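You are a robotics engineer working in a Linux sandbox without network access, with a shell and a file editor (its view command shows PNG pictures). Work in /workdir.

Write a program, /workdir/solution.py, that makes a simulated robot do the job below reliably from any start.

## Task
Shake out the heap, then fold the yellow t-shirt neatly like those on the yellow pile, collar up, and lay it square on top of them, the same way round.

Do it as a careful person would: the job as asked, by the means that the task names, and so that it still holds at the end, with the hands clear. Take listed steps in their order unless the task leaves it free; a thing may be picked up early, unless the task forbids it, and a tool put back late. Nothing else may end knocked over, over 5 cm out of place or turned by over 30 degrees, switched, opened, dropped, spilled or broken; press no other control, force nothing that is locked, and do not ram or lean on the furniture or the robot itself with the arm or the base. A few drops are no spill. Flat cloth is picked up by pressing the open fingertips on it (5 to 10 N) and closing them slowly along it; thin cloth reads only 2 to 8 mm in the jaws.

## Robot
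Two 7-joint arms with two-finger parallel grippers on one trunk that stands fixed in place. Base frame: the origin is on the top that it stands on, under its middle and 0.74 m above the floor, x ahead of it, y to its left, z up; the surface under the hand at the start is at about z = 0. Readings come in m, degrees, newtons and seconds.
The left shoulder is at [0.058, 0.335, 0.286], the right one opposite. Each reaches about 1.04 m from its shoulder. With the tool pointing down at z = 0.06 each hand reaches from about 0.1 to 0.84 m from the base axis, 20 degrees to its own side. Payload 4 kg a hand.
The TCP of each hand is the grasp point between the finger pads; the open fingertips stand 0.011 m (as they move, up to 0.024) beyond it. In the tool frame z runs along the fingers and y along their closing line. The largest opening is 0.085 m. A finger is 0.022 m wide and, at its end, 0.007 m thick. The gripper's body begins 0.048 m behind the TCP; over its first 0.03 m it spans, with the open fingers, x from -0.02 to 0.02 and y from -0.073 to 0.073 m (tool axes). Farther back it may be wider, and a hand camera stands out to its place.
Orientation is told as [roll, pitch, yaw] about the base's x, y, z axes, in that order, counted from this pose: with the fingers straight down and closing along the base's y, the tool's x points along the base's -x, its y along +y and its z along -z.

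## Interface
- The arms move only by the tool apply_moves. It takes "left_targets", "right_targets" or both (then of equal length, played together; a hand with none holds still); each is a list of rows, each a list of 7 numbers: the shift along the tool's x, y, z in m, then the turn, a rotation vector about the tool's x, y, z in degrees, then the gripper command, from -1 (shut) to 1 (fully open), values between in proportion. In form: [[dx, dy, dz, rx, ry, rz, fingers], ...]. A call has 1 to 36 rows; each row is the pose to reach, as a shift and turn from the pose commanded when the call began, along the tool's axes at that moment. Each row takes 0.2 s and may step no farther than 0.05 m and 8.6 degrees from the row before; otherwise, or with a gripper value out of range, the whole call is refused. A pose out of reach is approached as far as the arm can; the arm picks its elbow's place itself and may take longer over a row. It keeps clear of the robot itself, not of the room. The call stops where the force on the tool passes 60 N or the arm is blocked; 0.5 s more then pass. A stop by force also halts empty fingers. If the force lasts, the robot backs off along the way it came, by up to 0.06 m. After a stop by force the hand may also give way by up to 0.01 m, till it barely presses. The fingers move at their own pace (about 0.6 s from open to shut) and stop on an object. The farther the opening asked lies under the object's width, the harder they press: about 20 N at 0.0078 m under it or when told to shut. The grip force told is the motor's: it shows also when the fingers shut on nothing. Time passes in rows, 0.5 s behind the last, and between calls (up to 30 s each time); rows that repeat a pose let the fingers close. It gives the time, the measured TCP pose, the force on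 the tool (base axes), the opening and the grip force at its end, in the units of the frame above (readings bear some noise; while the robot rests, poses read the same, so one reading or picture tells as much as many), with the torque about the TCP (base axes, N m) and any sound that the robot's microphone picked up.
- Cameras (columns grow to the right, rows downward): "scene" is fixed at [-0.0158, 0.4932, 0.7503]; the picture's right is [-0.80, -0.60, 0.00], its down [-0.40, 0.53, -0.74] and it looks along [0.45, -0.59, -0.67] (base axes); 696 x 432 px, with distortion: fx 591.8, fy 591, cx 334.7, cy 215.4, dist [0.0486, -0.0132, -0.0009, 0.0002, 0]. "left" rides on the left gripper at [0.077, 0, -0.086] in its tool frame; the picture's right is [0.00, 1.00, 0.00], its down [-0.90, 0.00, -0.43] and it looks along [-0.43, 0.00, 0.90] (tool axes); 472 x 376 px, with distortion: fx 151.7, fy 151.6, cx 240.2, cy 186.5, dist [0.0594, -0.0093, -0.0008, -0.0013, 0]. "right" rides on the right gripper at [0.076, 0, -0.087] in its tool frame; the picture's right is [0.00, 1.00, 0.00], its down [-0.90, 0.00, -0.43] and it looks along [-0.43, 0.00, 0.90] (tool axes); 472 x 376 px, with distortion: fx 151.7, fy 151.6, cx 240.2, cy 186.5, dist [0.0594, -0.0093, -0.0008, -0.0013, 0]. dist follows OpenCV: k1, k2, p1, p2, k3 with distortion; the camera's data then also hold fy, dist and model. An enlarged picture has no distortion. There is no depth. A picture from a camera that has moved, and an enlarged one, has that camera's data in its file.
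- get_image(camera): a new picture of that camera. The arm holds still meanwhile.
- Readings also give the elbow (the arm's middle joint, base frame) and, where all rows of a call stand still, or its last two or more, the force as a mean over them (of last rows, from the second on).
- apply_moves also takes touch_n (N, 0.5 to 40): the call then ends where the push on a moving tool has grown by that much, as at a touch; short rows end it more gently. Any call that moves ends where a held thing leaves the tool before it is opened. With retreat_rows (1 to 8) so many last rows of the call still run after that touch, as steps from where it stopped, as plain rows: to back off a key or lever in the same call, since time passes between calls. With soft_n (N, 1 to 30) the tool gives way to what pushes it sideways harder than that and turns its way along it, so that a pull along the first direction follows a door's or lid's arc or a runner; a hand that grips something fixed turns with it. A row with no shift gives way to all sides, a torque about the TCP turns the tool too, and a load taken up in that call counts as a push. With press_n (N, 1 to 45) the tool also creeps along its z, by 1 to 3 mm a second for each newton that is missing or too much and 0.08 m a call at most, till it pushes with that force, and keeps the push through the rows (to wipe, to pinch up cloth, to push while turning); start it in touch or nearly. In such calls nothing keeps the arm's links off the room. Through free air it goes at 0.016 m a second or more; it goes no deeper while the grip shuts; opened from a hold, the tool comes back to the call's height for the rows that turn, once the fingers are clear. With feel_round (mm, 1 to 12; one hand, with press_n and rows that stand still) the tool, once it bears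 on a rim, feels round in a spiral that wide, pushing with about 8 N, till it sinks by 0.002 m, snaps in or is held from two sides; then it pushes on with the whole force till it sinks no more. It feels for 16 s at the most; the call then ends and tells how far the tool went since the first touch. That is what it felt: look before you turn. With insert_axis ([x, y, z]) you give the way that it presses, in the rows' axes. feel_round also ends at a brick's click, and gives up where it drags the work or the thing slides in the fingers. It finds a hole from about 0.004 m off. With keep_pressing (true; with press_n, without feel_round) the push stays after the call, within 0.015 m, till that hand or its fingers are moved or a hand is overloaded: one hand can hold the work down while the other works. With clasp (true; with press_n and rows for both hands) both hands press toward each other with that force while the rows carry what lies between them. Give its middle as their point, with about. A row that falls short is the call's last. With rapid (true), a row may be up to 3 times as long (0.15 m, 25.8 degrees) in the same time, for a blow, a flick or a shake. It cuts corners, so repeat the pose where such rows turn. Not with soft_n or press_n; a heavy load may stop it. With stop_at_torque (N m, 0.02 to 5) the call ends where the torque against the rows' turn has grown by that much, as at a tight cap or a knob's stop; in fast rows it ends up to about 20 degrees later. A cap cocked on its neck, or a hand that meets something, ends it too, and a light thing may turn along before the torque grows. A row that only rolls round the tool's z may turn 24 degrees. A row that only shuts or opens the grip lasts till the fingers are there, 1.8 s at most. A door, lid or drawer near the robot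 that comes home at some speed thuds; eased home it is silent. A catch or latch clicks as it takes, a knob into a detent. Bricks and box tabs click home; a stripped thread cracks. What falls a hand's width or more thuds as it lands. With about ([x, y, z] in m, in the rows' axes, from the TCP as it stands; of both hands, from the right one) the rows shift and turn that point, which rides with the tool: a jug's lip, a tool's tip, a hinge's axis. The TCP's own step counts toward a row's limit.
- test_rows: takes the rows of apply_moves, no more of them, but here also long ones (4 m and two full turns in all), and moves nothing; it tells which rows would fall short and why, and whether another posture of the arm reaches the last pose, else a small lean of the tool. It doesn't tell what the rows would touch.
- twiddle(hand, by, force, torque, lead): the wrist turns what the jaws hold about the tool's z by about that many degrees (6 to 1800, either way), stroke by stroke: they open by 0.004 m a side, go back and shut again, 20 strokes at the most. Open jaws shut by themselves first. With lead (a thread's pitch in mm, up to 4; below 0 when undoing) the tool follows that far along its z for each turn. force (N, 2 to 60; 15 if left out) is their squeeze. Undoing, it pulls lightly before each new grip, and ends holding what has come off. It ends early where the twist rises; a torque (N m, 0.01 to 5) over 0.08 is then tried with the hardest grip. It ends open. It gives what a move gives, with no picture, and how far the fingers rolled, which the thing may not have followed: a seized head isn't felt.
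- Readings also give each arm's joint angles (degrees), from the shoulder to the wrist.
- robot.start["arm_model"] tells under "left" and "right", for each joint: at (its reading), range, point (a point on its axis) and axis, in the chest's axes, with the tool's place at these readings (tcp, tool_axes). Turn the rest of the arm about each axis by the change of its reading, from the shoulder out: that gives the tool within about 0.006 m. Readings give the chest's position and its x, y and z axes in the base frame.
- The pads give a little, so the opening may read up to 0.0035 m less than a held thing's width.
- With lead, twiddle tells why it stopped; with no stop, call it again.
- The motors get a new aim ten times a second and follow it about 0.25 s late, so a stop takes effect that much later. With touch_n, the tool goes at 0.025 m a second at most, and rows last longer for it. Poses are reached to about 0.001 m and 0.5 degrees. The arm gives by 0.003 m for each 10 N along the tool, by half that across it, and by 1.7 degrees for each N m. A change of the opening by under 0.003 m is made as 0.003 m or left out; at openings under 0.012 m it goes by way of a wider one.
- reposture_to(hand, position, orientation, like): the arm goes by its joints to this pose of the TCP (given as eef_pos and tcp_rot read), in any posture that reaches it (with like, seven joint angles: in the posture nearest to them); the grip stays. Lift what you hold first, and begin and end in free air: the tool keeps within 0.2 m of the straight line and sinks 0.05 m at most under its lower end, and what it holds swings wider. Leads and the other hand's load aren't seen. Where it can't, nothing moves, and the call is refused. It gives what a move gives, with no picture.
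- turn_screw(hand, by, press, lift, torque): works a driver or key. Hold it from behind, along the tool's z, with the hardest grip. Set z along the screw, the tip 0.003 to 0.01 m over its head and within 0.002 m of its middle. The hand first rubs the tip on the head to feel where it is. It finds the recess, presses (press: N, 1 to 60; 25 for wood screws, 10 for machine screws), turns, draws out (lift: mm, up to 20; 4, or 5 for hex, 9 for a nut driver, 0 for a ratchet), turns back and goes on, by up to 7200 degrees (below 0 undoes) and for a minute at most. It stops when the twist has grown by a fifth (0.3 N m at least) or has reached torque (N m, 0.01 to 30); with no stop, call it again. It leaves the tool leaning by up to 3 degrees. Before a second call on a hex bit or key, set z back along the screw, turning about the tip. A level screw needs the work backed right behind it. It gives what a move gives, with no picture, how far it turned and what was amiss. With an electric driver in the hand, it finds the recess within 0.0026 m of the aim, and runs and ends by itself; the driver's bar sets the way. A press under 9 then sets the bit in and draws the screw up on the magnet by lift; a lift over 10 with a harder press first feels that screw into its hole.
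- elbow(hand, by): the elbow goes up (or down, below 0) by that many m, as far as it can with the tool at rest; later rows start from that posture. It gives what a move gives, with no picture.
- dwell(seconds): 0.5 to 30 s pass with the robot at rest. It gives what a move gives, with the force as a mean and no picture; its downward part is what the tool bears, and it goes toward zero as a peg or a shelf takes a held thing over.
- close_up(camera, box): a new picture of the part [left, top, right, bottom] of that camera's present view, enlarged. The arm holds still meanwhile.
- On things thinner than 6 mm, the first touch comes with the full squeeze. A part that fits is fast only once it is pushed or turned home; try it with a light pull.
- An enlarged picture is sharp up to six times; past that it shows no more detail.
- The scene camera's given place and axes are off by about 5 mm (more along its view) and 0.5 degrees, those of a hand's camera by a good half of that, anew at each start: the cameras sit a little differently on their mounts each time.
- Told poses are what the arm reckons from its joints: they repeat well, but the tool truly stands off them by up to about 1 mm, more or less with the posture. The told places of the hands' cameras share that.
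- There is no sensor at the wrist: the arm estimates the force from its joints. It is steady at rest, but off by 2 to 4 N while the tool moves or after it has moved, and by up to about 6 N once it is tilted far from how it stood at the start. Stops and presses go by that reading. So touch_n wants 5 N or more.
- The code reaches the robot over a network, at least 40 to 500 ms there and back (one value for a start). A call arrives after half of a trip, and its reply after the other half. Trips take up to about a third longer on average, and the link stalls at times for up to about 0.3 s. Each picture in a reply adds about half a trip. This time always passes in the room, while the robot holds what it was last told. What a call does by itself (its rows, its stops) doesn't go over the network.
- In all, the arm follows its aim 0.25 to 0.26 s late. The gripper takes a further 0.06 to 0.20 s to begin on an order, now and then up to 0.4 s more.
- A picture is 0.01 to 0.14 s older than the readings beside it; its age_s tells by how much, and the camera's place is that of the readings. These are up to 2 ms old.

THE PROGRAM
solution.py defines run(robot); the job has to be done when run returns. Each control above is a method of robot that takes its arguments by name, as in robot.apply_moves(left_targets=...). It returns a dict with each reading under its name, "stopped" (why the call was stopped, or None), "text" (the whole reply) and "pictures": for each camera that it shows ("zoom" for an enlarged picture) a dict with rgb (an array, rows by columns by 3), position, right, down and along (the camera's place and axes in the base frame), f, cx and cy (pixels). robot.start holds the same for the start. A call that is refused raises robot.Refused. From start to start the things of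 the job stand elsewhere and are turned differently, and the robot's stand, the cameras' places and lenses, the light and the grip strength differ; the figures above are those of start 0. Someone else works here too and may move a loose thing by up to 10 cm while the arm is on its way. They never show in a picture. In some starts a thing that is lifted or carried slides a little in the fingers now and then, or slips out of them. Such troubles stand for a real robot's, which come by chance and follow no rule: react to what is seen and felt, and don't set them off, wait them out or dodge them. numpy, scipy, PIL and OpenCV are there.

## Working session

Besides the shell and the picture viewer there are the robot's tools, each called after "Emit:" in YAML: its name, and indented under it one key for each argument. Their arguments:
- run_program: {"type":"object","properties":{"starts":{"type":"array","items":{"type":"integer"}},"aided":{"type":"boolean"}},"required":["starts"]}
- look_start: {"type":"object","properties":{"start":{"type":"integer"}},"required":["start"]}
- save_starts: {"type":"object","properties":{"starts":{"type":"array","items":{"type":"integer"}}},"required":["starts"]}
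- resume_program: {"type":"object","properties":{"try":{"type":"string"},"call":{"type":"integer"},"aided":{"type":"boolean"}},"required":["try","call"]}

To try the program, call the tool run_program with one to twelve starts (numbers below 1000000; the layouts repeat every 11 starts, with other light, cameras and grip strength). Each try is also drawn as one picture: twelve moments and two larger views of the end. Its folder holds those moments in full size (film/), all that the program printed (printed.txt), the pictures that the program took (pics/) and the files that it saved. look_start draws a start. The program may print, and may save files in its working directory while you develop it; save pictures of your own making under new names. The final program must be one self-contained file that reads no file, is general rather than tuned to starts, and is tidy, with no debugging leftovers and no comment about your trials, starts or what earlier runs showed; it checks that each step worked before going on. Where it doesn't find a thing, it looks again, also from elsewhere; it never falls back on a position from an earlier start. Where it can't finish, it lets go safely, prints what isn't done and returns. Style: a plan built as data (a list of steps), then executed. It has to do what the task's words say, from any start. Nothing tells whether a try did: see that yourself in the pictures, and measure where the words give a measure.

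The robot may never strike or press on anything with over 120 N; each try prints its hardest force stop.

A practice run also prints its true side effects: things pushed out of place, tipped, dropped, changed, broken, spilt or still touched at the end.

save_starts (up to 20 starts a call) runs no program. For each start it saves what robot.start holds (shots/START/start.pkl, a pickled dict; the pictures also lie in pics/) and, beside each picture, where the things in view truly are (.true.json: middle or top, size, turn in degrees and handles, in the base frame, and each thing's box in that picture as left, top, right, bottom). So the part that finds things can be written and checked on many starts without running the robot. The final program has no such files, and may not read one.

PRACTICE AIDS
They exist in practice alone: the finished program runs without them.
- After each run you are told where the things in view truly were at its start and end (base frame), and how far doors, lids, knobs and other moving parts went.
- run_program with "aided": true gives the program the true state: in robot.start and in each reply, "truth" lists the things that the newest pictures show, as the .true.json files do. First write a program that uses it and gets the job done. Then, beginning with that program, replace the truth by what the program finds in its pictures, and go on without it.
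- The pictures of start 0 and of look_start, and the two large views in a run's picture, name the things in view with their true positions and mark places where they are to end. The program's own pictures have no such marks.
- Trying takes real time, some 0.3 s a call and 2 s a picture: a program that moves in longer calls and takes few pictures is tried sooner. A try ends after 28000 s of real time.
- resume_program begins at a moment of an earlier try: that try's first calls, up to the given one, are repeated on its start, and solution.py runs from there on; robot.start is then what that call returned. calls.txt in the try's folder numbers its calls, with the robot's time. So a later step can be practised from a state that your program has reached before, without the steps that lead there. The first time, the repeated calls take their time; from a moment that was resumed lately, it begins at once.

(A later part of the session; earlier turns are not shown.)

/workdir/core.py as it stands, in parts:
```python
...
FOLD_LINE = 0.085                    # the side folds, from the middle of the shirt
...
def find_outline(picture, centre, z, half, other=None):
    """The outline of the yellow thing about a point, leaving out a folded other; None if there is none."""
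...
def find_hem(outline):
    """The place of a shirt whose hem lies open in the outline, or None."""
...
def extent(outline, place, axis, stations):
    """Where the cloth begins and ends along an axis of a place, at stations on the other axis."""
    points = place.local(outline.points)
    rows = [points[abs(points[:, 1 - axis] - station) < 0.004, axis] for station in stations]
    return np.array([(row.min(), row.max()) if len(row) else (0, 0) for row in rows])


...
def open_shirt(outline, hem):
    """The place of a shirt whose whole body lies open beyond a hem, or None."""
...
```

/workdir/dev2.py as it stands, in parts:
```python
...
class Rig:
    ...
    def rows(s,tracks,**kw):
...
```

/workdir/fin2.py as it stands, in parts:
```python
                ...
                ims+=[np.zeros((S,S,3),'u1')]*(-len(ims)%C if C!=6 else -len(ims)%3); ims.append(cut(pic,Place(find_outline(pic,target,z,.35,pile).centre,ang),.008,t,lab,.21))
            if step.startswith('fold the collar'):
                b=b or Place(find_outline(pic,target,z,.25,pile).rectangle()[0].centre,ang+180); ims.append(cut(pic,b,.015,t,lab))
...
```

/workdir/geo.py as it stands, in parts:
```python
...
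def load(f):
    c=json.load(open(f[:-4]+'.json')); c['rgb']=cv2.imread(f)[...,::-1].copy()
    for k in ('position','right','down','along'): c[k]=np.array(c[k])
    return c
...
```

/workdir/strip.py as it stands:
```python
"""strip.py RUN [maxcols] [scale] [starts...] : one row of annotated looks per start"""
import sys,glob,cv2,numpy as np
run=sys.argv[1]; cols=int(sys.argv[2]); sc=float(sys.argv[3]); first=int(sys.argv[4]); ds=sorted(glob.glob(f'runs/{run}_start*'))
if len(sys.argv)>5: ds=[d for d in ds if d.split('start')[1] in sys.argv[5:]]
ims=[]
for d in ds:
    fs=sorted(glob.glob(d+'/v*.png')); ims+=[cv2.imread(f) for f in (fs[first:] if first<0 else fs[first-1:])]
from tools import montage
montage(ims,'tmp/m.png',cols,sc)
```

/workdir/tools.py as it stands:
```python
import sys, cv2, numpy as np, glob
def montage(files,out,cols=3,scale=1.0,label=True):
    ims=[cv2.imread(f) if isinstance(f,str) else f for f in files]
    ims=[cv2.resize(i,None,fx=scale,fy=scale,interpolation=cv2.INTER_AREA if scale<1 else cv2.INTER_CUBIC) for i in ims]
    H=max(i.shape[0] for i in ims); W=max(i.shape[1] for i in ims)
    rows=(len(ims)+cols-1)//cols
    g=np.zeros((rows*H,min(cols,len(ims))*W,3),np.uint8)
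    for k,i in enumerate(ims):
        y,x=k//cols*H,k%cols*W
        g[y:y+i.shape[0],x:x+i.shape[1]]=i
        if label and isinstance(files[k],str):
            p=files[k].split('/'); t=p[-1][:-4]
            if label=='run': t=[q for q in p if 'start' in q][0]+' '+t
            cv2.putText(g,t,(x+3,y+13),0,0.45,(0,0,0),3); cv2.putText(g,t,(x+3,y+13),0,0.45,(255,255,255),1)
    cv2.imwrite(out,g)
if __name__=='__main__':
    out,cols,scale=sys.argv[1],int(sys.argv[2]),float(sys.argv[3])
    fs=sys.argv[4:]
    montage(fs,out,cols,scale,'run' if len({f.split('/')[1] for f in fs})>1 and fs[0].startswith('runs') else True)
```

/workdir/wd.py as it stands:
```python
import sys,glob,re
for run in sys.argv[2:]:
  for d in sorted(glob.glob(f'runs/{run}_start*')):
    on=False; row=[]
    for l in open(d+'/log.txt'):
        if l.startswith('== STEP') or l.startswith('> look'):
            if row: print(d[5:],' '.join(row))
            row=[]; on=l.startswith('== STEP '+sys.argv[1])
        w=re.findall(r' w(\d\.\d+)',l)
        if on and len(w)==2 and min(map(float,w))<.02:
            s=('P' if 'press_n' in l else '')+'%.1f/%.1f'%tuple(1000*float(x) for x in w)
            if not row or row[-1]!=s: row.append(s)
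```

Emit:
run_program:
  starts: [161,162,163,164,165,166,167,168,169,170,171,172]
  aided: true

```text
start 161: the program ran to its end; ended at 335 s after 149 calls; force stops 0; side effects: none; picture: runs/025_start161/film.png
truly, at the start (base frame, m): yellow t-shirt middle [0.243, -0.181, 0.03], its own corners (two of the hem, then the upper outer ends) [[0.262, -0.236, 0.002], [0.196, -0.246, 0.002], [0.164, -0.185, 0.002], [0.27, -0.156, 0.001]], the middle of its top edge [0.191, -0.183, 0.038], 20% lying open; folded yellow t-shirt middle [0.373, 0.265, 0.03], turned -59.0 degrees; folded yellow t-shirt middle [0.364, 0.265, 0.01], turned -62.0 degrees; steel collar middle [0.298, -0.37, 0.006], turned -94.0 degrees
truly, at the end (base frame, m): yellow t-shirt middle [0.329, -0.133, 0.016], its own corners (two of the hem, then the upper outer ends) [[0.425, -0.044, 0.004], [0.476, -0.14, 0.002], [0.448, -0.19, 0.002], [0.258, -0.132, 0.005]], the middle of its top edge [0.317, -0.22, 0.006], 40% lying open; folded yellow t-shirt middle [0.373, 0.265, 0.03], turned -59.0 degrees; folded yellow t-shirt middle [0.364, 0.265, 0.01], turned -62.0 degrees; steel collar middle [0.298, -0.37, 0.006], turned -94.0 degrees; white roller middle [0.257, -0.5, 0.022], turned 1.0 degrees; moistener foot middle [0.188, -0.37, 0.008], turned -90.0 degrees; blue well middle [0.173, -0.5, 0.026], turned -87.0 degrees; roller chock middle [0.258, -0.5, 0.006], turned -90.0 degrees; felt wick middle [0.333, -0.5, 0.009], turned -90.0 degrees; moistener leaflet middle [0.522, -0.495, 0.133], turned -90.0 degrees
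final ok

start 162: the program ran to its end; ended at 334 s after 158 calls; force stops 0; side effects: none; picture: runs/025_start162/film.png
truly, at the start (base frame, m): yellow t-shirt middle [0.223, -0.199, 0.03], its own corners (two of the hem, then the upper outer ends) [[0.204, -0.144, 0.002], [0.27, -0.134, 0.002], [0.302, -0.195, 0.002], [0.196, -0.224, 0.001]], the middle of its top edge [0.275, -0.197, 0.038], 21% lying open; folded yellow t-shirt middle [0.315, 0.254, 0.03], turned -70.0 degrees; folded yellow t-shirt middle [0.307, 0.26, 0.01], turned -73.0 degrees; steel collar middle [0.298, -0.37, 0.006], turned -94.0 degrees; moistener leaflet middle [0.521, -0.495, 0.133], turned -90.0 degrees
truly, at the end (base frame, m): yellow t-shirt middle [0.349, -0.126, 0.014], its own corners (two of the hem, then the upper outer ends) [[0.491, -0.095, 0.002], [0.512, -0.07, 0.021], [0.3, -0.166, 0.019], [0.425, -0.087, 0.028]], the middle of its top edge [0.28, -0.237, 0.017], 31% lying open; folded yellow t-shirt middle [0.315, 0.254, 0.03], turned -70.0 degrees; folded yellow t-shirt middle [0.307, 0.26, 0.01], turned -73.0 degrees; steel collar middle [0.298, -0.37, 0.006], turned -94.0 degrees; white roller middle [0.256, -0.5, 0.022], turned 1.0 degrees; moistener foot middle [0.188, -0.37, 0.008], turned -90.0 degrees; blue well middle [0.173, -0.5, 0.026], turned -87.0 degrees; roller chock middle [0.258, -0.5, 0.006], turned -90.0 degrees; felt wick middle [0.333, -0.5, 0.009], turned -90.0 degrees; moistener leaflet middle [0.521, -0.495, 0.133], turned -90.0 degrees
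final ok

start 163: the program ran to its end; ended at 326 s after 148 calls; force stops 0; side effects: none; picture: runs/025_start163/film.png
truly, at the start (base frame, m): yellow t-shirt middle [0.288, 0.059, 0.035], its own corners (two of the hem, then the upper outer ends) [[0.309, -0.03, 0.015], [0.322, 0.054, 0.002], [0.36, 0.129, 0.001], [0.198, 0.02, 0.004]], the middle of its top edge [0.247, 0.145, 0.004], 22% lying open; steel collar middle [0.348, -0.12, 0.006], turned -94.0 degrees; folded yellow t-shirt middle [0.176, 0.514, 0.03], turned -96.0 degrees; moistener foot middle [0.238, -0.12, 0.008], turned -90.0 degrees; folded yellow t-shirt middle [0.17, 0.519, 0.01], turned -99.0 degrees; moistener leaflet middle [0.572, -0.245, 0.133], turned -90.0 degrees; white roller middle [0.306, -0.25, 0.022], turned 1.0 degrees; felt wick middle [0.383, -0.25, 0.009], turned -90.0 degrees; roller chock middle [0.308, -0.25, 0.006], turned -90.0 degrees
truly, at the end (base frame, m): yellow t-shirt middle [0.339, 0.312, 0.019], its own corners (two of the hem, then the upper outer ends) [[0.266, 0.194, 0.002], [0.263, 0.244, 0.001], [0.258, 0.241, 0.04], [0.379, 0.256, 0.001]], the middle of its top edge [0.402, 0.326, 0.01], 29% lying open; folded yellow t-shirt middle [0.176, 0.514, 0.03], turned -96.0 degrees; folded yellow t-shirt middle [0.17, 0.519, 0.01], turned -99.0 degrees; blue cloth middle [0.303, -0.414, 0.029], its own corners [[0.263, -0.399, 0.005], [0.306, -0.514, 0.007], [0.25, -0.428, 0.044], [0.272, -0.324, 0.016]], 20% lying open; white roller middle [0.306, -0.25, 0.022], turned 1.0 degrees; green tray middle [0.296, -0.443, 0.011], turned -83.0 degrees; blue well middle [0.223, -0.25, 0.026], turned -87.0 degrees; roller chock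 middle [0.308, -0.25, 0.006], turned -90.0 degrees; felt wick middle [0.383, -0.25, 0.009], turned -90.0 degrees
final ok

start 164: the program ran to its end; ended at 482 s after 195 calls; force stops 0; side effects: none; picture: runs/025_start164/film.png
truly, at the start (base frame, m): yellow t-shirt middle [0.228, -0.189, 0.035], its own corners (two of the hem, then the upper outer ends) [[0.207, -0.1, 0.015], [0.194, -0.184, 0.002], [0.156, -0.259, 0.001], [0.318, -0.15, 0.004]], the middle of its top edge [0.269, -0.275, 0.004], 22% lying open; folded yellow t-shirt middle [0.361, 0.22, 0.03], turned -83.0 degrees; folded yellow t-shirt middle [0.355, 0.227, 0.01], turned -85.0 degrees; steel collar middle [0.298, -0.37, 0.006], turned -94.0 degrees
truly, at the end (base frame, m): yellow t-shirt middle [0.37, -0.138, 0.018], its own corners (two of the hem, then the upper outer ends) [[0.428, -0.106, 0.002], [0.52, -0.106, 0.015], [0.317, -0.148, 0.034], [0.451, -0.098, 0.036]], the middle of its top edge [0.342, -0.264, 0.028], 30% lying open; folded yellow t-shirt middle [0.361, 0.22, 0.03], turned -83.0 degrees; folded yellow t-shirt middle [0.355, 0.227, 0.01], turned -85.0 degrees; steel collar middle [0.298, -0.37, 0.006], turned -94.0 degrees; white roller middle [0.256, -0.5, 0.022], turned 1.0 degrees; moistener foot middle [0.188, -0.37, 0.008], turned -90.0 degrees; blue well middle [0.173, -0.5, 0.026], turned -87.0 degrees; roller chock middle [0.258, -0.5, 0.006], turned -90.0 degrees; felt wick middle [0.333, -0.5, 0.009], turned -90.0 degrees; moistener leaflet middle [0.521, -0.495, 0.133], turned -90.0 degrees
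final ok

start 165: the program ran to its end; ended at 553 s after 216 calls; force stops 0; side effects: child tee is still touched; picture: runs/025_start165/film.png
truly, at the start (base frame, m): yellow t-shirt middle [0.273, -0.249, 0.03], its own corners (two of the hem, then the upper outer ends) [[0.254, -0.194, 0.002], [0.319, -0.184, 0.002], [0.352, -0.245, 0.002], [0.246, -0.274, 0.001]], the middle of its top edge [0.325, -0.247, 0.038], 21% lying open; folded yellow t-shirt middle [0.256, 0.16, 0.03], turned -82.0 degrees; folded yellow t-shirt middle [0.25, 0.167, 0.01], turned -85.0 degrees; steel collar middle [0.348, -0.42, 0.006], turned -94.0 degrees; moistener leaflet middle [0.571, -0.545, 0.133], turned -90.0 degrees; moistener foot middle [0.238, -0.42, 0.008], turned -90.0 degrees; felt wick middle [0.383, -0.55, 0.009], turned -90.0 degrees; white roller middle [0.306, -0.55, 0.022], turned 1.0 degrees
truly, at the end (base frame, m): yellow t-shirt middle [0.458, -0.111, 0.285], its own corners (two of the hem, then the upper outer ends) [[0.601, -0.072, 0.115], [0.367, -0.206, 0.124], [0.257, -0.149, 0.353], [0.604, 0.007, 0.349]], the middle of its top edge [0.419, -0.109, 0.299], 27% lying open; steel collar middle [0.348, -0.42, 0.006], turned -94.0 degrees; moistener foot middle [0.238, -0.42, 0.008], turned -90.0 degrees
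!! take up the  a hand has lost its cloth
!! spread the s dev time cap
CRASH SystemError('dev time cap')

start 166: the program ran to its end; ended at 608 s after 290 calls; force stops 0; side effects: none; picture: runs/025_start166/film.png
truly, at the start (base frame, m): yellow t-shirt middle [0.273, 0.051, 0.03], its own corners (two of the hem, then the upper outer ends) [[0.254, 0.106, 0.002], [0.32, 0.116, 0.002], [0.353, 0.055, 0.002], [0.246, 0.026, 0.001]], the middle of its top edge [0.325, 0.053, 0.038], 21% lying open; folded yellow t-shirt middle [0.244, 0.489, 0.03], turned -119.0 degrees; folded yellow t-shirt middle [0.236, 0.497, 0.01], turned -122.0 degrees; steel collar middle [0.348, -0.12, 0.006], turned -94.0 degrees; moistener leaflet middle [0.572, -0.245, 0.133], turned -90.0 degrees; moistener foot middle [0.238, -0.12, 0.008], turned -90.0 degrees
truly, at the end (base frame, m): yellow t-shirt middle [0.428, 0.113, 0.021], its own corners (two of the hem, then the upper outer ends) [[0.565, 0.214, 0.018], [0.488, 0.287, 0.004], [0.443, 0.14, 0.005], [0.411, 0.038, 0.019]], the middle of its top edge [0.426, 0.057, 0.006], 30% lying open; folded yellow t-shirt middle [0.244, 0.488, 0.03], turned -119.0 degrees; folded yellow t-shirt middle [0.236, 0.497, 0.01], turned -122.0 degrees; blue cloth middle [0.309, -0.412, 0.027], its own corners [[0.264, -0.399, 0.005], [0.306, -0.516, 0.006], [0.268, -0.431, 0.049], [0.284, -0.315, 0.014]], 22% lying open; white roller middle [0.306, -0.25, 0.022], turned 1.0 degrees; green tray middle [0.322, -0.432, 0.011], turned -98.0 degrees; blue well middle [0.223, -0.25, 0.026], turned -87.0 degrees; roller chock middle [0.308, -0.25, 0.006], turned -90.0 degrees; felt wick middle [0.383, -0.25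, 0.009], turned -90.0 degrees
!! fold the col stopped in row 4 (right hand): the held thing left the tool;
final ok

start 167: the program ran to its end; ended at 623 s after 229 calls; force stops 0; side effects: child tee is still touched; picture: runs/025_start167/film.png
truly, at the start (base frame, m): yellow t-shirt middle [-0.108, -0.232, 0.035], its own corners (two of the hem, then the upper outer ends) [[-0.156, -0.31, 0.015], [-0.088, -0.26, 0.002], [-0.008, -0.234, 0.001], [-0.2, -0.197, 0.004]], the middle of its top edge [-0.077, -0.143, 0.004], 22% lying open
truly, at the end (base frame, m): yellow t-shirt middle [0.547, 0.11, 0.011], its own corners (two of the hem, then the upper outer ends) [[0.58, 0.157, 0.002], [0.678, 0.249, 0.012], [0.586, 0.033, 0.009], [0.339, 0.016, 0.005]], the middle of its top edge [0.548, -0.032, 0.02], 60% lying open
!! fold in the  a side is not folded straight
!! spread the s dev time cap
CRASH SystemError('dev time cap')

start 168: the program ran to its end; ended at 507 s after 223 calls; force stops 0; side effects: none; picture: runs/025_start168/film.png
truly, at the start (base frame, m): yellow t-shirt middle [-0.097, -0.229, 0.03], its own corners (two of the hem, then the upper outer ends) [[-0.124, -0.281, 0.002], [-0.177, -0.242, 0.002], [-0.156, -0.176, 0.002], [-0.061, -0.231, 0.001]], the middle of its top edge [-0.135, -0.194, 0.038], 20% lying open
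truly, at the end (base frame, m): yellow t-shirt middle [0.492, 0.074, 0.016], its own corners (two of the hem, then the upper outer ends) [[0.548, 0.233, 0.008], [0.569, 0.164, 0.002], [0.606, 0.05, 0.003], [0.434, 0.028, 0.008]], the middle of its top edge [0.509, -0.029, 0.007], 36% lying open; folded yellow t-shirt middle [0.159, 0.14, 0.03], turned -129.0 degrees; folded yellow t-shirt middle [0.159, 0.148, 0.01], turned -132.0 degrees
final ok

start 169: the program ran to its end; ended at 594 s after 289 calls; force stops 0; side effects: child tee is still touched; picture: runs/025_start169/film.png
truly, at the start (base frame, m): yellow t-shirt middle [0.288, -0.241, 0.035], its own corners (two of the hem, then the upper outer ends) [[0.309, -0.33, 0.015], [0.322, -0.246, 0.002], [0.36, -0.171, 0.001], [0.198, -0.28, 0.004]], the middle of its top edge [0.247, -0.155, 0.004], 22% lying open; folded yellow t-shirt middle [0.172, 0.154, 0.03], turned -87.0 degrees; steel collar middle [0.348, -0.42, 0.006], turned -94.0 degrees; folded yellow t-shirt middle [0.166, 0.158, 0.01], turned -89.0 degrees; moistener foot middle [0.238, -0.42, 0.008], turned -90.0 degrees
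truly, at the end (base frame, m): yellow t-shirt middle [0.378, -0.044, 0.008], its own corners (two of the hem, then the upper outer ends) [[0.302, 0.182, 0.007], [0.517, 0.062, 0.013], [0.447, -0.227, 0.003], [0.44, -0.017, 0.003]], the middle of its top edge [0.315, -0.191, 0.001], 56% lying open; steel collar middle [0.348, -0.42, 0.006], turned -94.0 degrees; moistener foot middle [0.238, -0.42, 0.008], turned -90.0 degrees; folded yellow t-shirt middle [0.172, 0.154, 0.03], turned -87.0 degrees; white roller middle [0.307, -0.55, 0.022], turned 1.0 degrees; roller chock middle [0.308, -0.55, 0.006], turned -90.0 degrees; folded yellow t-shirt middle [0.166, 0.158, 0.01], turned -89.0 degrees; felt wick middle [0.383, -0.55, 0.009], turned -90.0 degrees; blue well middle [0.223, -0.55, 0.026], turned -87.0 degrees; moistener leaflet middle [0.572, -0.545, 0.133], turned -90.0 degrees
!! fold in one  a side is not folded straight
!! fold the col the shirt is not folded neatly
!! fold in the  a side is not folded straight
!! spread the s dev time cap
CRASH SystemError('dev time cap')

start 170: the program ran to its end; ended at 445 s after 185 calls; force stops 0; side effects: none; picture: runs/025_start170/film.png
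truly, at the start (base frame, m): yellow t-shirt middle [0.278, -0.239, 0.035], its own corners (two of the hem, then the upper outer ends) [[0.257, -0.15, 0.015], [0.244, -0.234, 0.002], [0.206, -0.309, 0.001], [0.368, -0.2, 0.004]], the middle of its top edge [0.319, -0.325, 0.004], 22% lying open; folded yellow t-shirt middle [0.232, 0.144, 0.03], turned -112.0 degrees; folded yellow t-shirt middle [0.224, 0.15, 0.01], turned -115.0 degrees; steel collar middle [0.348, -0.42, 0.006], turned -94.0 degrees
truly, at the end (base frame, m): yellow t-shirt middle [0.529, 0.425, 0.013], its own corners (two of the hem, then the upper outer ends) [[0.377, 0.288, 0.002], [0.497, 0.281, 0.001], [0.599, 0.49, 0.015], [0.561, 0.326, 0.001]], the middle of its top edge [0.585, 0.533, 0.001], 36% lying open; folded yellow t-shirt middle [0.232, 0.144, 0.03], turned -112.0 degrees; folded yellow t-shirt middle [0.224, 0.15, 0.01], turned -115.0 degrees; moistener foot middle [0.238, -0.42, 0.008], turned -90.0 degrees; steel collar middle [0.348, -0.42, 0.006], turned -94.0 degrees; white roller middle [0.307, -0.55, 0.022], turned 1.0 degrees; blue well middle [0.223, -0.55, 0.026], turned -87.0 degrees; roller chock middle [0.308, -0.55, 0.006], turned -90.0 degrees; felt wick middle [0.383, -0.55, 0.009], turned -90.0 degrees
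final ok

start 171: the program ran to its end; ended at 348 s after 155 calls; force stops 0; side effects: none; picture: runs/025_start171/film.png
truly, at the start (base frame, m): yellow t-shirt middle [0.243, -0.181, 0.03], its own corners (two of the hem, then the upper outer ends) [[0.262, -0.236, 0.002], [0.196, -0.246, 0.002], [0.164, -0.185, 0.002], [0.27, -0.156, 0.001]], the middle of its top edge [0.191, -0.183, 0.038], 20% lying open; folded yellow t-shirt middle [0.312, 0.201, 0.03], turned -78.0 degrees; folded yellow t-shirt middle [0.305, 0.208, 0.01], turned -81.0 degrees
truly, at the end (base frame, m): yellow t-shirt middle [0.351, -0.156, 0.018], its own corners (two of the hem, then the upper outer ends) [[0.471, -0.088, 0.008], [0.494, -0.103, 0.028], [0.319, -0.218, 0.018], [0.333, -0.153, 0.014]], the middle of its top edge [0.355, -0.224, 0.042], 28% lying open; folded yellow t-shirt middle [0.312, 0.201, 0.03], turned -78.0 degrees; folded yellow t-shirt middle [0.305, 0.208, 0.01], turned -81.0 degrees; steel collar middle [0.298, -0.37, 0.006], turned -94.0 degrees; white roller middle [0.257, -0.5, 0.022], turned 1.0 degrees; moistener foot middle [0.188, -0.37, 0.008], turned -90.0 degrees; blue well middle [0.173, -0.5, 0.026], turned -87.0 degrees; roller chock middle [0.258, -0.5, 0.006], turned -90.0 degrees; felt wick middle [0.333, -0.5, 0.009], turned -90.0 degrees; moistener leaflet middle [0.522, -0.495, 0.133], turned -90.0 degrees
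final ok

start 172: the program ran to its end; ended at 324 s after 144 calls; force stops 0; side effects: none; picture: runs/025_start172/film.png
truly, at the start (base frame, m): yellow t-shirt middle [0.243, -0.181, 0.03], its own corners (two of the hem, then the upper outer ends) [[0.262, -0.236, 0.002], [0.196, -0.246, 0.002], [0.164, -0.185, 0.002], [0.27, -0.156, 0.001]], the middle of its top edge [0.191, -0.183, 0.038], 20% lying open; folded yellow t-shirt middle [0.373, 0.265, 0.03], turned -59.0 degrees; folded yellow t-shirt middle [0.364, 0.265, 0.01], turned -62.0 degrees; steel collar middle [0.298, -0.37, 0.006], turned -94.0 degrees
truly, at the end (base frame, m): yellow t-shirt middle [0.325, -0.134, 0.018], its own corners (two of the hem, then the upper outer ends) [[0.47, -0.05, 0.024], [0.473, -0.12, 0.015], [0.296, -0.177, 0.027], [0.294, -0.109, 0.018]], the middle of its top edge [0.318, -0.2, 0.041], 29% lying open; folded yellow t-shirt middle [0.373, 0.265, 0.03], turned -59.0 degrees; folded yellow t-shirt middle [0.364, 0.265, 0.01], turned -62.0 degrees; steel collar middle [0.298, -0.37, 0.006], turned -94.0 degrees; white roller middle [0.257, -0.5, 0.022], turned 1.0 degrees; moistener foot middle [0.188, -0.37, 0.008], turned -90.0 degrees; blue well middle [0.173, -0.5, 0.026], turned -87.0 degrees; roller chock middle [0.258, -0.5, 0.006], turned -90.0 degrees; felt wick middle [0.333, -0.5, 0.009], turned -90.0 degrees; moistener leaflet middle [0.522, -0.495, 0.133], turned -90.0 degrees
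final ok
```

```bash
cd /workdir && export OMP_NUM_THREADS=1 OPENBLAS_NUM_THREADS=1 && sed -i "s/if step.startswith('fold the collar'):/if step.startswith('fold the collar') and find_outline(pic,target,z,.25,pile):/" fin2.py && python3 fin2.py 025 6 && python3 wd.py 'take up' 025; grep -h "< crease" runs/025_start*/log.txt | tr '\n' ' '
```

```text
025_start161 P7.6/7.9 7.6/7.3 6.9/6.3
025_start162 P6.4/8.0 6.0/7.6 4.4/7.2
025_start163 P6.5/7.9 5.0/7.6 4.7/7.2
025_start164 P8.8/8.1 8.3/8.1 8.1/7.5
025_start165 P7.2/8.4 5.7/7.6 4.2/7.6 4.2/40.3 3.4/40.3
025_start166 P9.4/8.3 8.3/8.3 8.3/7.9 7.6/7.6
025_start168 P7.2/9.6 6.3/9.3 6.0/8.4
025_start170 P8.1/7.5 8.1/7.3 7.5/6.8
025_start171 P8.0/8.0 7.2/7.6 6.8/7.2
025_start172 P9.5/9.5 9.2/8.5 8.5/8.5
< crease_contrast 0.051491737 < crease_contrast 0.029783726 < crease_contrast 0.03494358 < crease_contrast 0.13281679 < crease_contrast 0.13500834 < crease_contrast 0.0874362 < crease_contrast 0.046455383 < crease_contrast 0.08237505 < crease_contrast 0.044695377 
```

View /workdir/tmp/m.png

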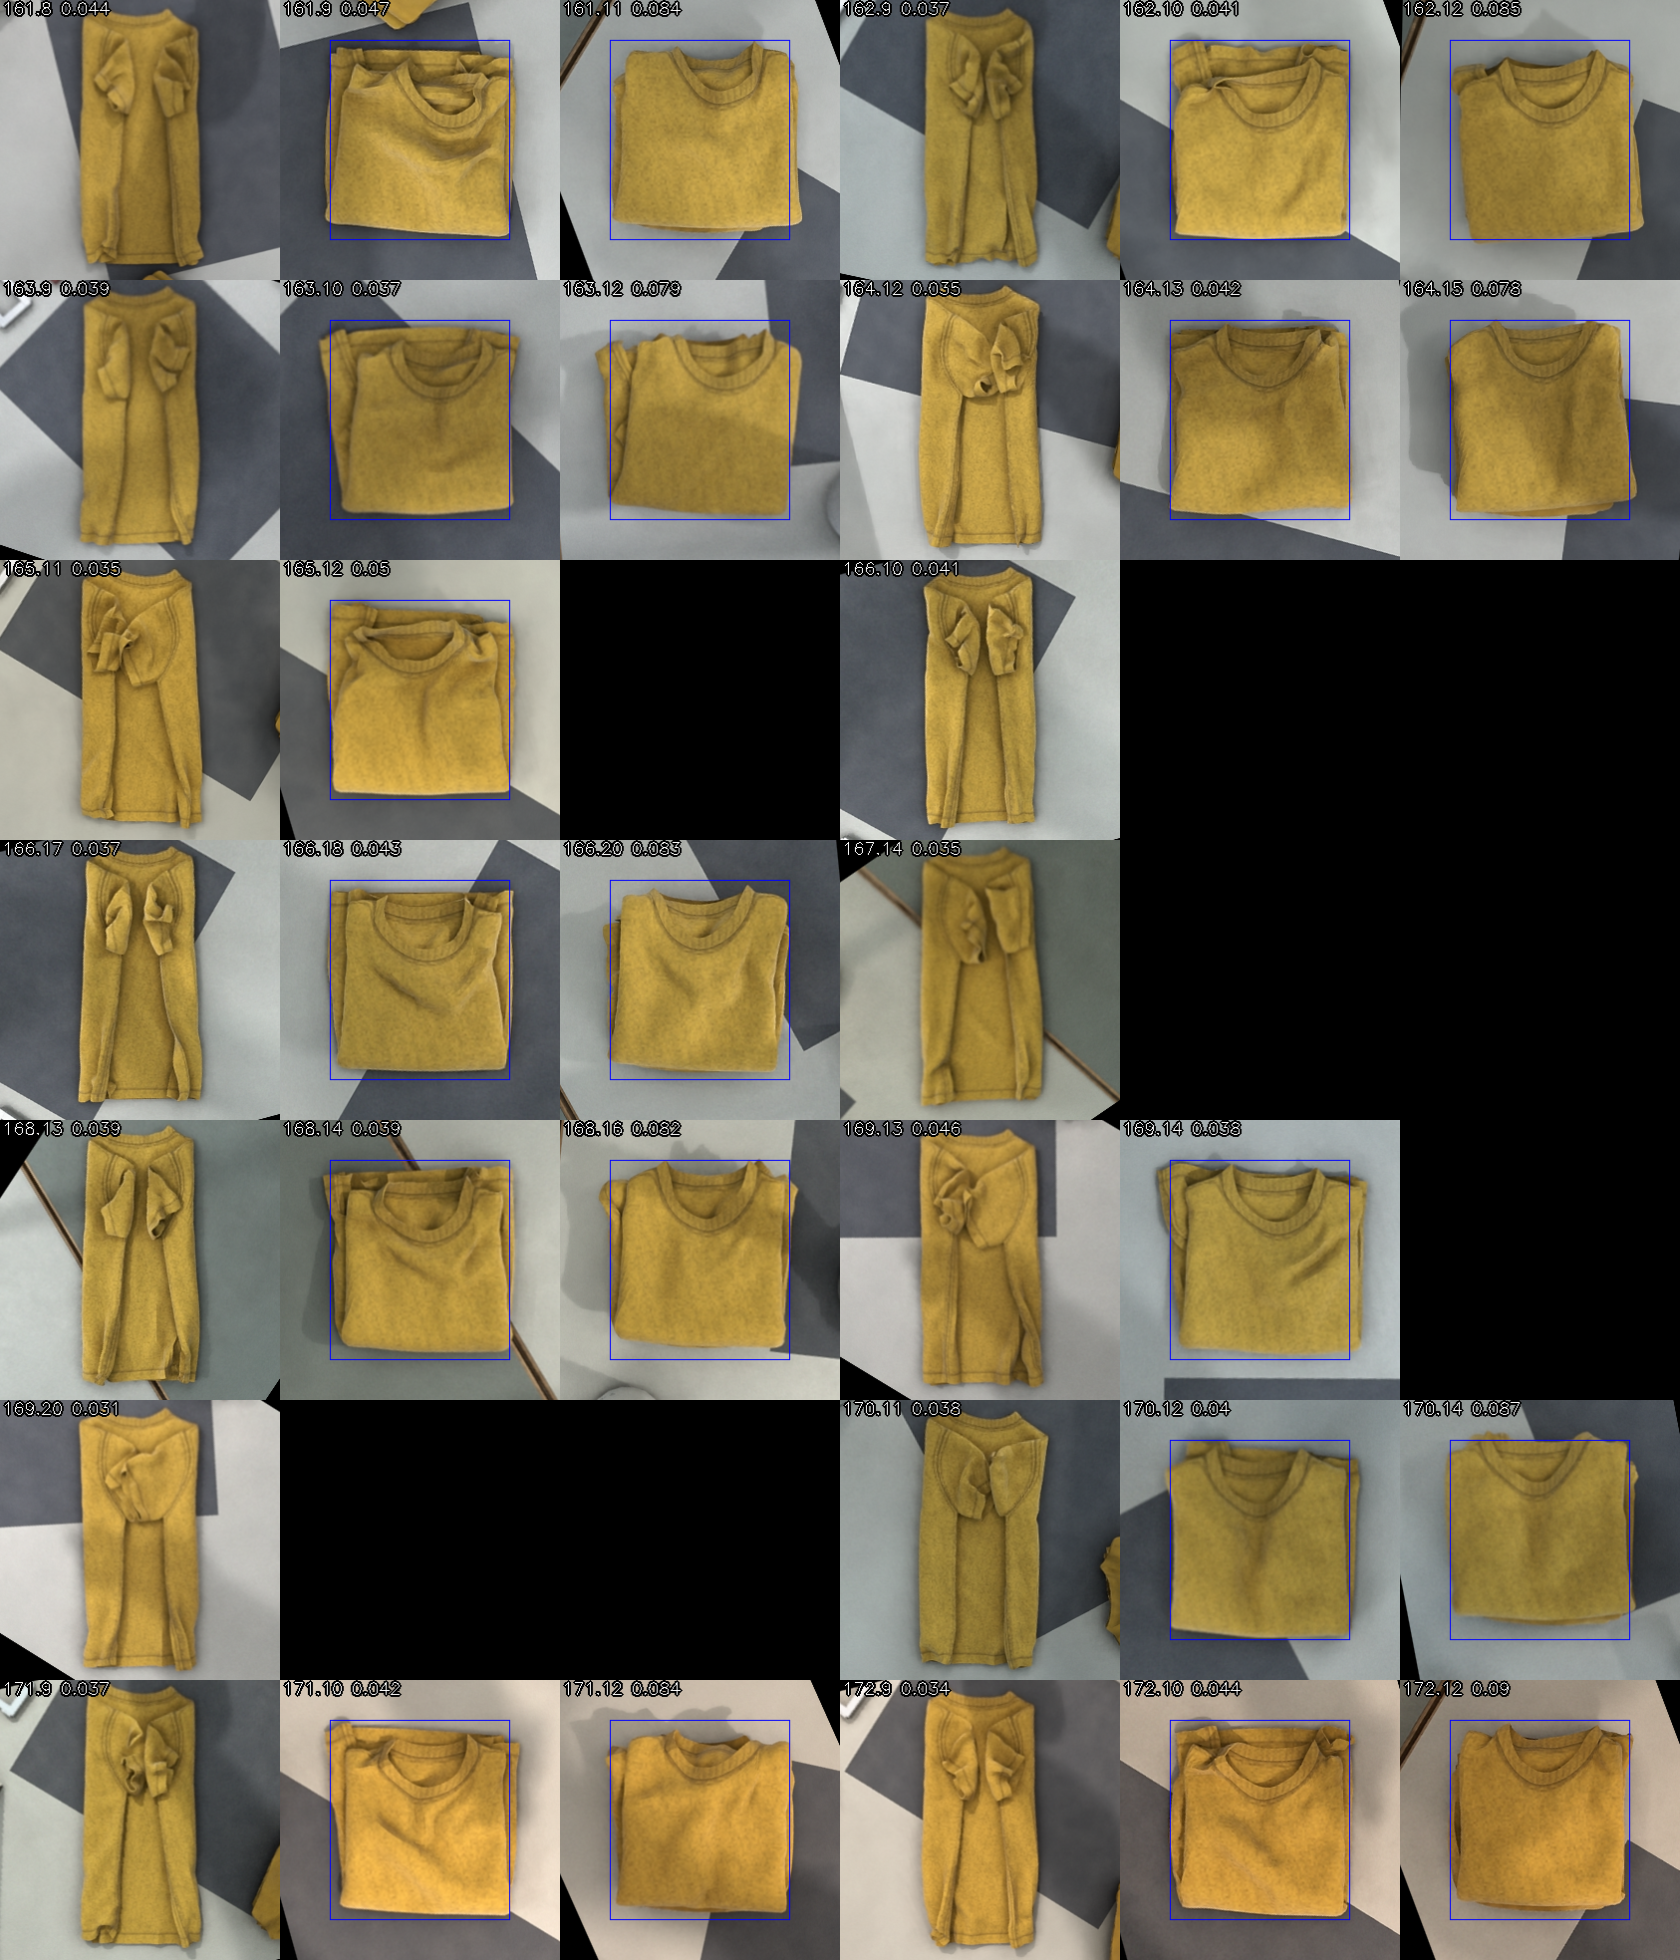

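```bash
cd /workdir && python3 strip.py 025 9 0.62 4 164 165 166 167 168 169 170
```

```text
(no output)
```

View /workdir/tmp/m.png

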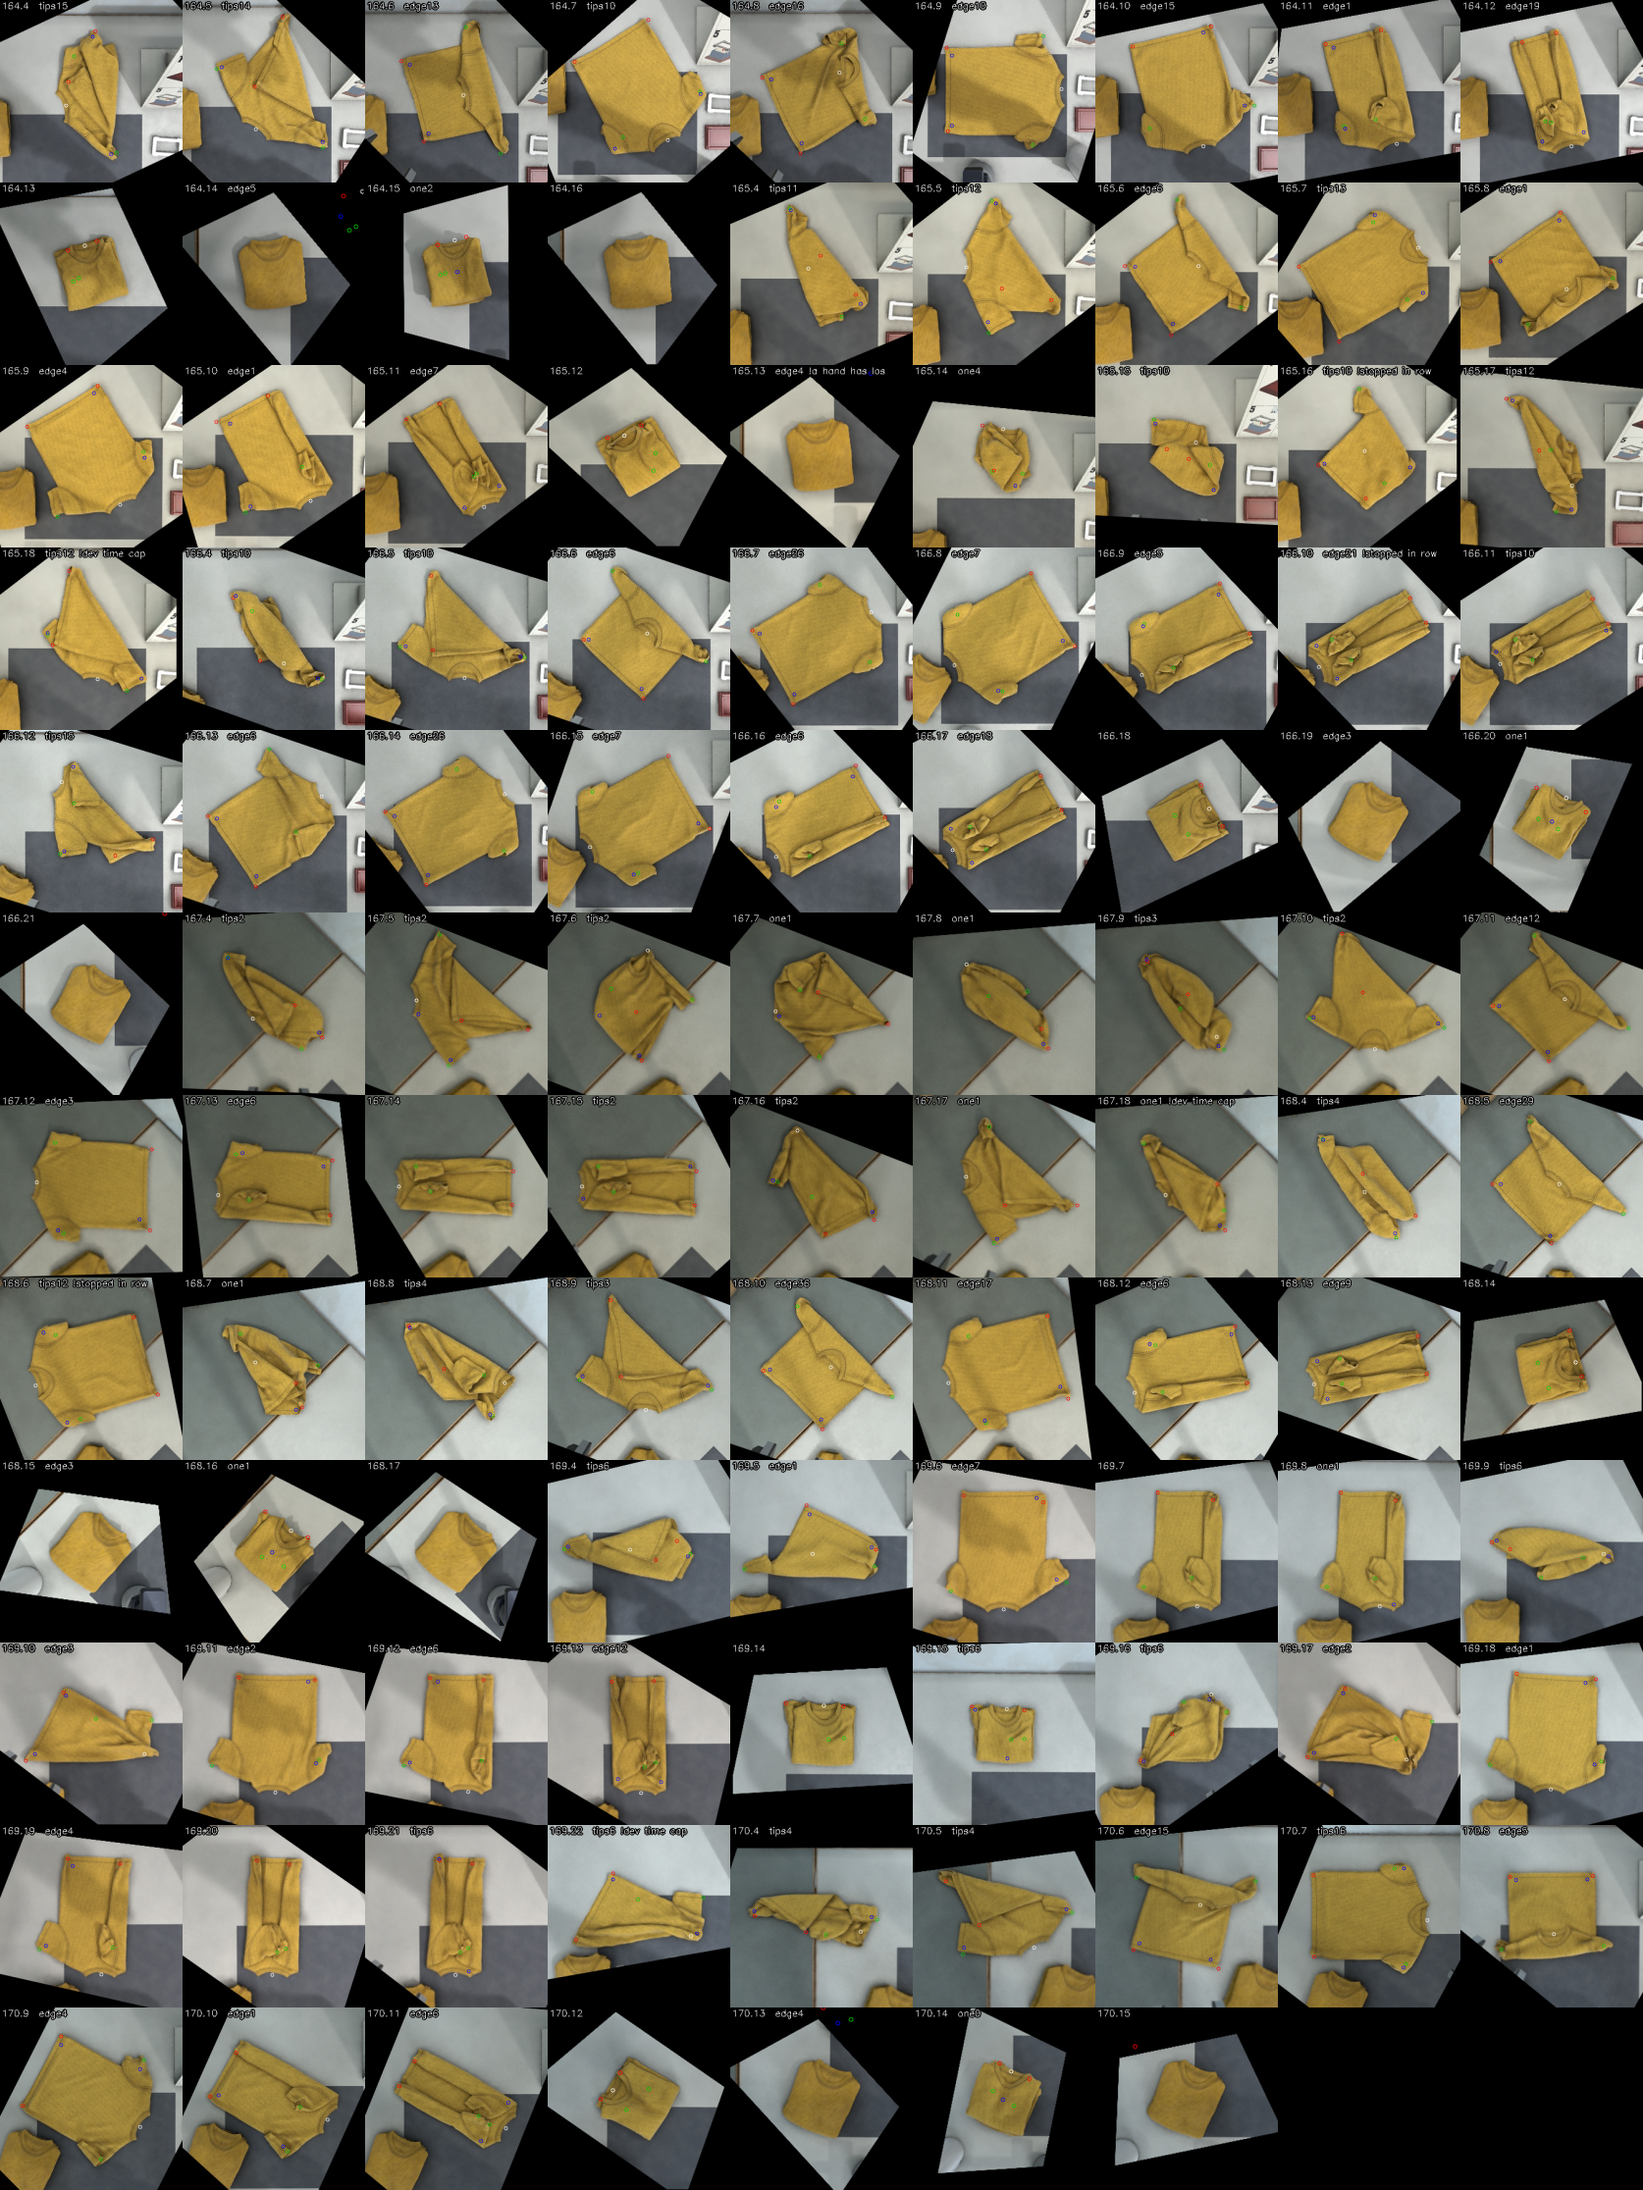

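```bash
cd /workdir && export OMP_NUM_THREADS=1 OPENBLAS_NUM_THREADS=1 && cat > t_edge.py <<'E'
import sys,glob,pickle,re
from core import *
st=np.linspace(-0.185,0.15,12); rows={1:[],-1:[],0:[]}
for d in sorted(sum((glob.glob(f'runs/{r}_start*') for r in sys.argv[1:]),[])):
    n=0; pile=pickle.load(open(d+'/room.pkl','rb'))[1]; flat=None
    for l in open(d+'/log.txt'):
        if l.startswith('== STEP'): step=l[8:]
        if l.startswith('< look'): n+=1
        m=re.match(r'< open_shirt P\(\[([-\d.]+), ([-\d.]+)\],(-?\d+)\)',l)
        if m: flat=n
        if l.startswith('< folded_to'):
            def O(n): pic,target,radius,z,t=pickle.load(open(f'{d}/o{n:02d}.pkl','rb')); return find_outline(pic,target,z,radius+.1,pile)
            f=O(flat); P=open_shirt(f,find_hem(f)); o=O(n); e=extent(o,P,1,st)*(-1,1)
            if n==flat+2:
                ef=extent(f,P,1,st[[0,2,4,6]])*(-1,1)
                for s,k in ((1,1),(-1,0)): rows[s].append(e[:,k]); print(d[-3:],n,l[12:13],'%2d'%s,*['%3d'%(1000*(v-FOLD_LINE)) for v in e[:,k]],'| flat',*['%3d'%(1000*v) for v in ef[:,k]],round(P.angle))
for s in (1,-1): print(s,(1000*np.mean(rows[s],0)).round(),(1000*np.std(rows[s],0)).round())
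E
python3 t_edge.py 024 025
```

```text
150 10 T  1   7   6   7   8   8   7   7   6   6   6   6   4 | flat 142 142 144 147 -150
150 10 T -1  -4  -2   1   1   0  -1  -2  -4  -4  -3  -3  -4 | flat 141 142 143 144 -150
151 9 T  1   2   3   4   4   4   2   1   0   0  -1  -1  -2 | flat 140 142 144 145 -75
151 9 T -1   1   0   0   0   0  -2  -4  -6  -7  -3  -3  -3 | flat 146 143 141 139 -75
152 8 T  1  -1  -1   0   0   0  -1  -3  -3  -4  -5  -6  -8 | flat 137 144 146 147 119
152 8 T -1  10   6   8  10  10   8   6   3   3   4   3   0 | flat 144 144 145 144 119
153 8 T  1  -4   0   3   2   2   0  -1  -1  -2  -1  -1  -4 | flat 136 141 144 146 -166
153 8 T -1   2   3   3   2   1   3   2   0   0   0   1   0 | flat 139 142 143 145 -166
154 14 T  1   0  -8  -3  -2  -2  -3  -3  -5  -6  -5  -6  -7 | flat 139 142 143 144 -151
154 14 T -1   8  -1   1   5   6   6   3   1   0   0   0   0 | flat 135 142 144 146 -151
155 8 T  1  -1   2   3   2   1   2   1   1   0   2   0  -2 | flat 140 142 145 146 30
155 8 T -1   6   4   6   5   4   2   0  -4  -4  -3  -3  -2 | flat 141 142 144 145 30
156 11 T  1  -7  -7  -3  -1   0  -1   0  -1  -1   0  -2  -4 | flat 138 142 141 141 105
156 11 T -1  -3  -8  -3  -1  -1   0   0  -3  -3  -3  -3  -4 | flat 135 142 143 146 105
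157 15 T  1   0   4   5  10  11   9   6   7   3   1   0  -2 | flat 129 133 141 143 109
157 15 T -1   2  -2   2   6   7   5   2   2   2   2   1   2 | flat 129 136 140 142 109
159 11 T  1  -6  -5  -2   3   3   3   2   0  -1  -1  -2  -4 | flat 133 138 140 143 -119
159 11 T -1   6   0   4   8   9   8   6   6   6   7   7   9 | flat 119 138 141 144 -119
160 11 T  1  -4  -5  -5  -1   0   0   0   0  -1  -2  -3  -6 | flat 141 144 147 149 -151
160 11 T -1   2   2   3   4   4   3   0   0   0   0   1   0 | flat 134 145 147 147 -151
161 8 T  1 -11  -5  -4  -3  -2  -2  -3  -3  -5  -6  -6  -6 | flat 133 140 141 142 -104
161 8 T -1  14   7  12  10   9   9   9   6   6   9   8   7 | flat 137 139 142 145 -104
162 9 T  1 -11 -12 -12  -9  -9 -10 -10 -11 -11 -12 -13 -12 | flat 129 138 141 142 -150
162 9 T -1   5   1   1   7   7   4   2   0   0   0   1  -1 | flat 133 139 141 143 -150
163 9 T  1   0   0  -4  -4  -4  -3  -3  -4  -7  -7  -8  -7 | flat 135 141 142 143 -136
163 9 T -1  -4   0   3   5   6   6   4   1   1   2   2   2 | flat 140 142 140 139 -136
164 12 T  1 -14  -8  -5  -3  -2  -4  -5  -6  -7  -8 -10 -13 | flat 138 140 142 146 -165
164 12 T -1  14  15  14  12  10   9   8   6   6   8   9  11 | flat 138 140 142 143 -165
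165 11 T  1   9  11   9   9   7   8   8   7   8   9   7   7 | flat 142 142 140 142 -149
165 11 T -1  -1  -1   2   1  -2  -2  -6  -6  -7  -9 -11 -14 | flat 132 142 144 148 -149
166 10 T  1  -5  -7  -7  -5  -5  -5  -5  -7  -9 -12 -10  -5 | flat 135 140 145 146 119
166 10 T -1  -5  -5  -3  -2  -1  -1  -3  -4  -5  -5  -5  -5 | flat 139 140 141 141 119
166 17 T  1   0  -1   0   0  -1  -3  -4  -5  -6 -10 -10  -8 | flat 136 141 144 146 120
166 17 T -1   9  11  10   4   4   3   1  -1  -2  -1  -1  -3 | flat 136 141 141 141 120
167 14 F  1  -4  -7  -7  -4  -4  -5  -6  -6  -3  -6  -8  -7 | flat 136 139 137 140 87
167 14 F -1  10  13  14  16  13  11   8   5   1   2   1  -2 | flat 127 139 142 142 87
168 13 T  1  -4  -3  -3  -2  -3  -3  -4  -5  -7  -7  -9 -11 | flat 140 142 145 146 104
168 13 T -1   2   5   7   7   5   2   0   0  -2  -1  -1  -2 | flat 138 142 143 143 104
169 13 T  1  -2  -1  -1   0   2   3   1   1   4   4   4   4 | flat 137 134 135 133 180
169 13 T -1   8   5   5   5   5   2   0   0  -1   0  -2  -4 | flat 126 135 139 140 180
169 20 F  1  -2  -9  -5  -4  -3  -1  -2   0   0   0   1   3 | flat 131 140 142 143 177
169 20 F -1  -2  -4   2   0   1   0  -1   0   0   2   2   3 | flat 133 142 141 140 177
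170 11 T  1   5   5   7   8   8   8   7   6   3   2   0   0 | flat 140 141 141 140 -118
170 11 T -1  -9  -3  -1  -1   0   0  -2  -1   0   5   8   3 | flat 133 141 144 144 -118
171 9 T  1   0   1   0  -3  -1  -1  -2  -3  -3  -4  -5  -6 | flat 137 140 144 146 -149
171 9 T -1   6   6   3  -2   0   0  -1  -1  -3  -3  -3  -3 | flat 133 141 144 146 -149
172 9 T  1 -11  -6   0   0   1   0   0  -2  -3  -3  -3  -5 | flat 129 140 143 145 -148
172 9 T -1  -5  -5   0   4   4   2   0   0   0   0   0  -1 | flat 140 140 142 145 -148
1 [82. 83. 84. 85. 85. 85. 84. 83. 83. 82. 81. 80.] [6. 6. 5. 5. 5. 5. 5. 5. 5. 6. 5. 5.]
-1 [88. 87. 89. 90. 89. 88. 86. 85. 84. 85. 85. 84.] [7. 6. 5. 5. 4. 4. 4. 4. 4. 4. 5. 5.]
```

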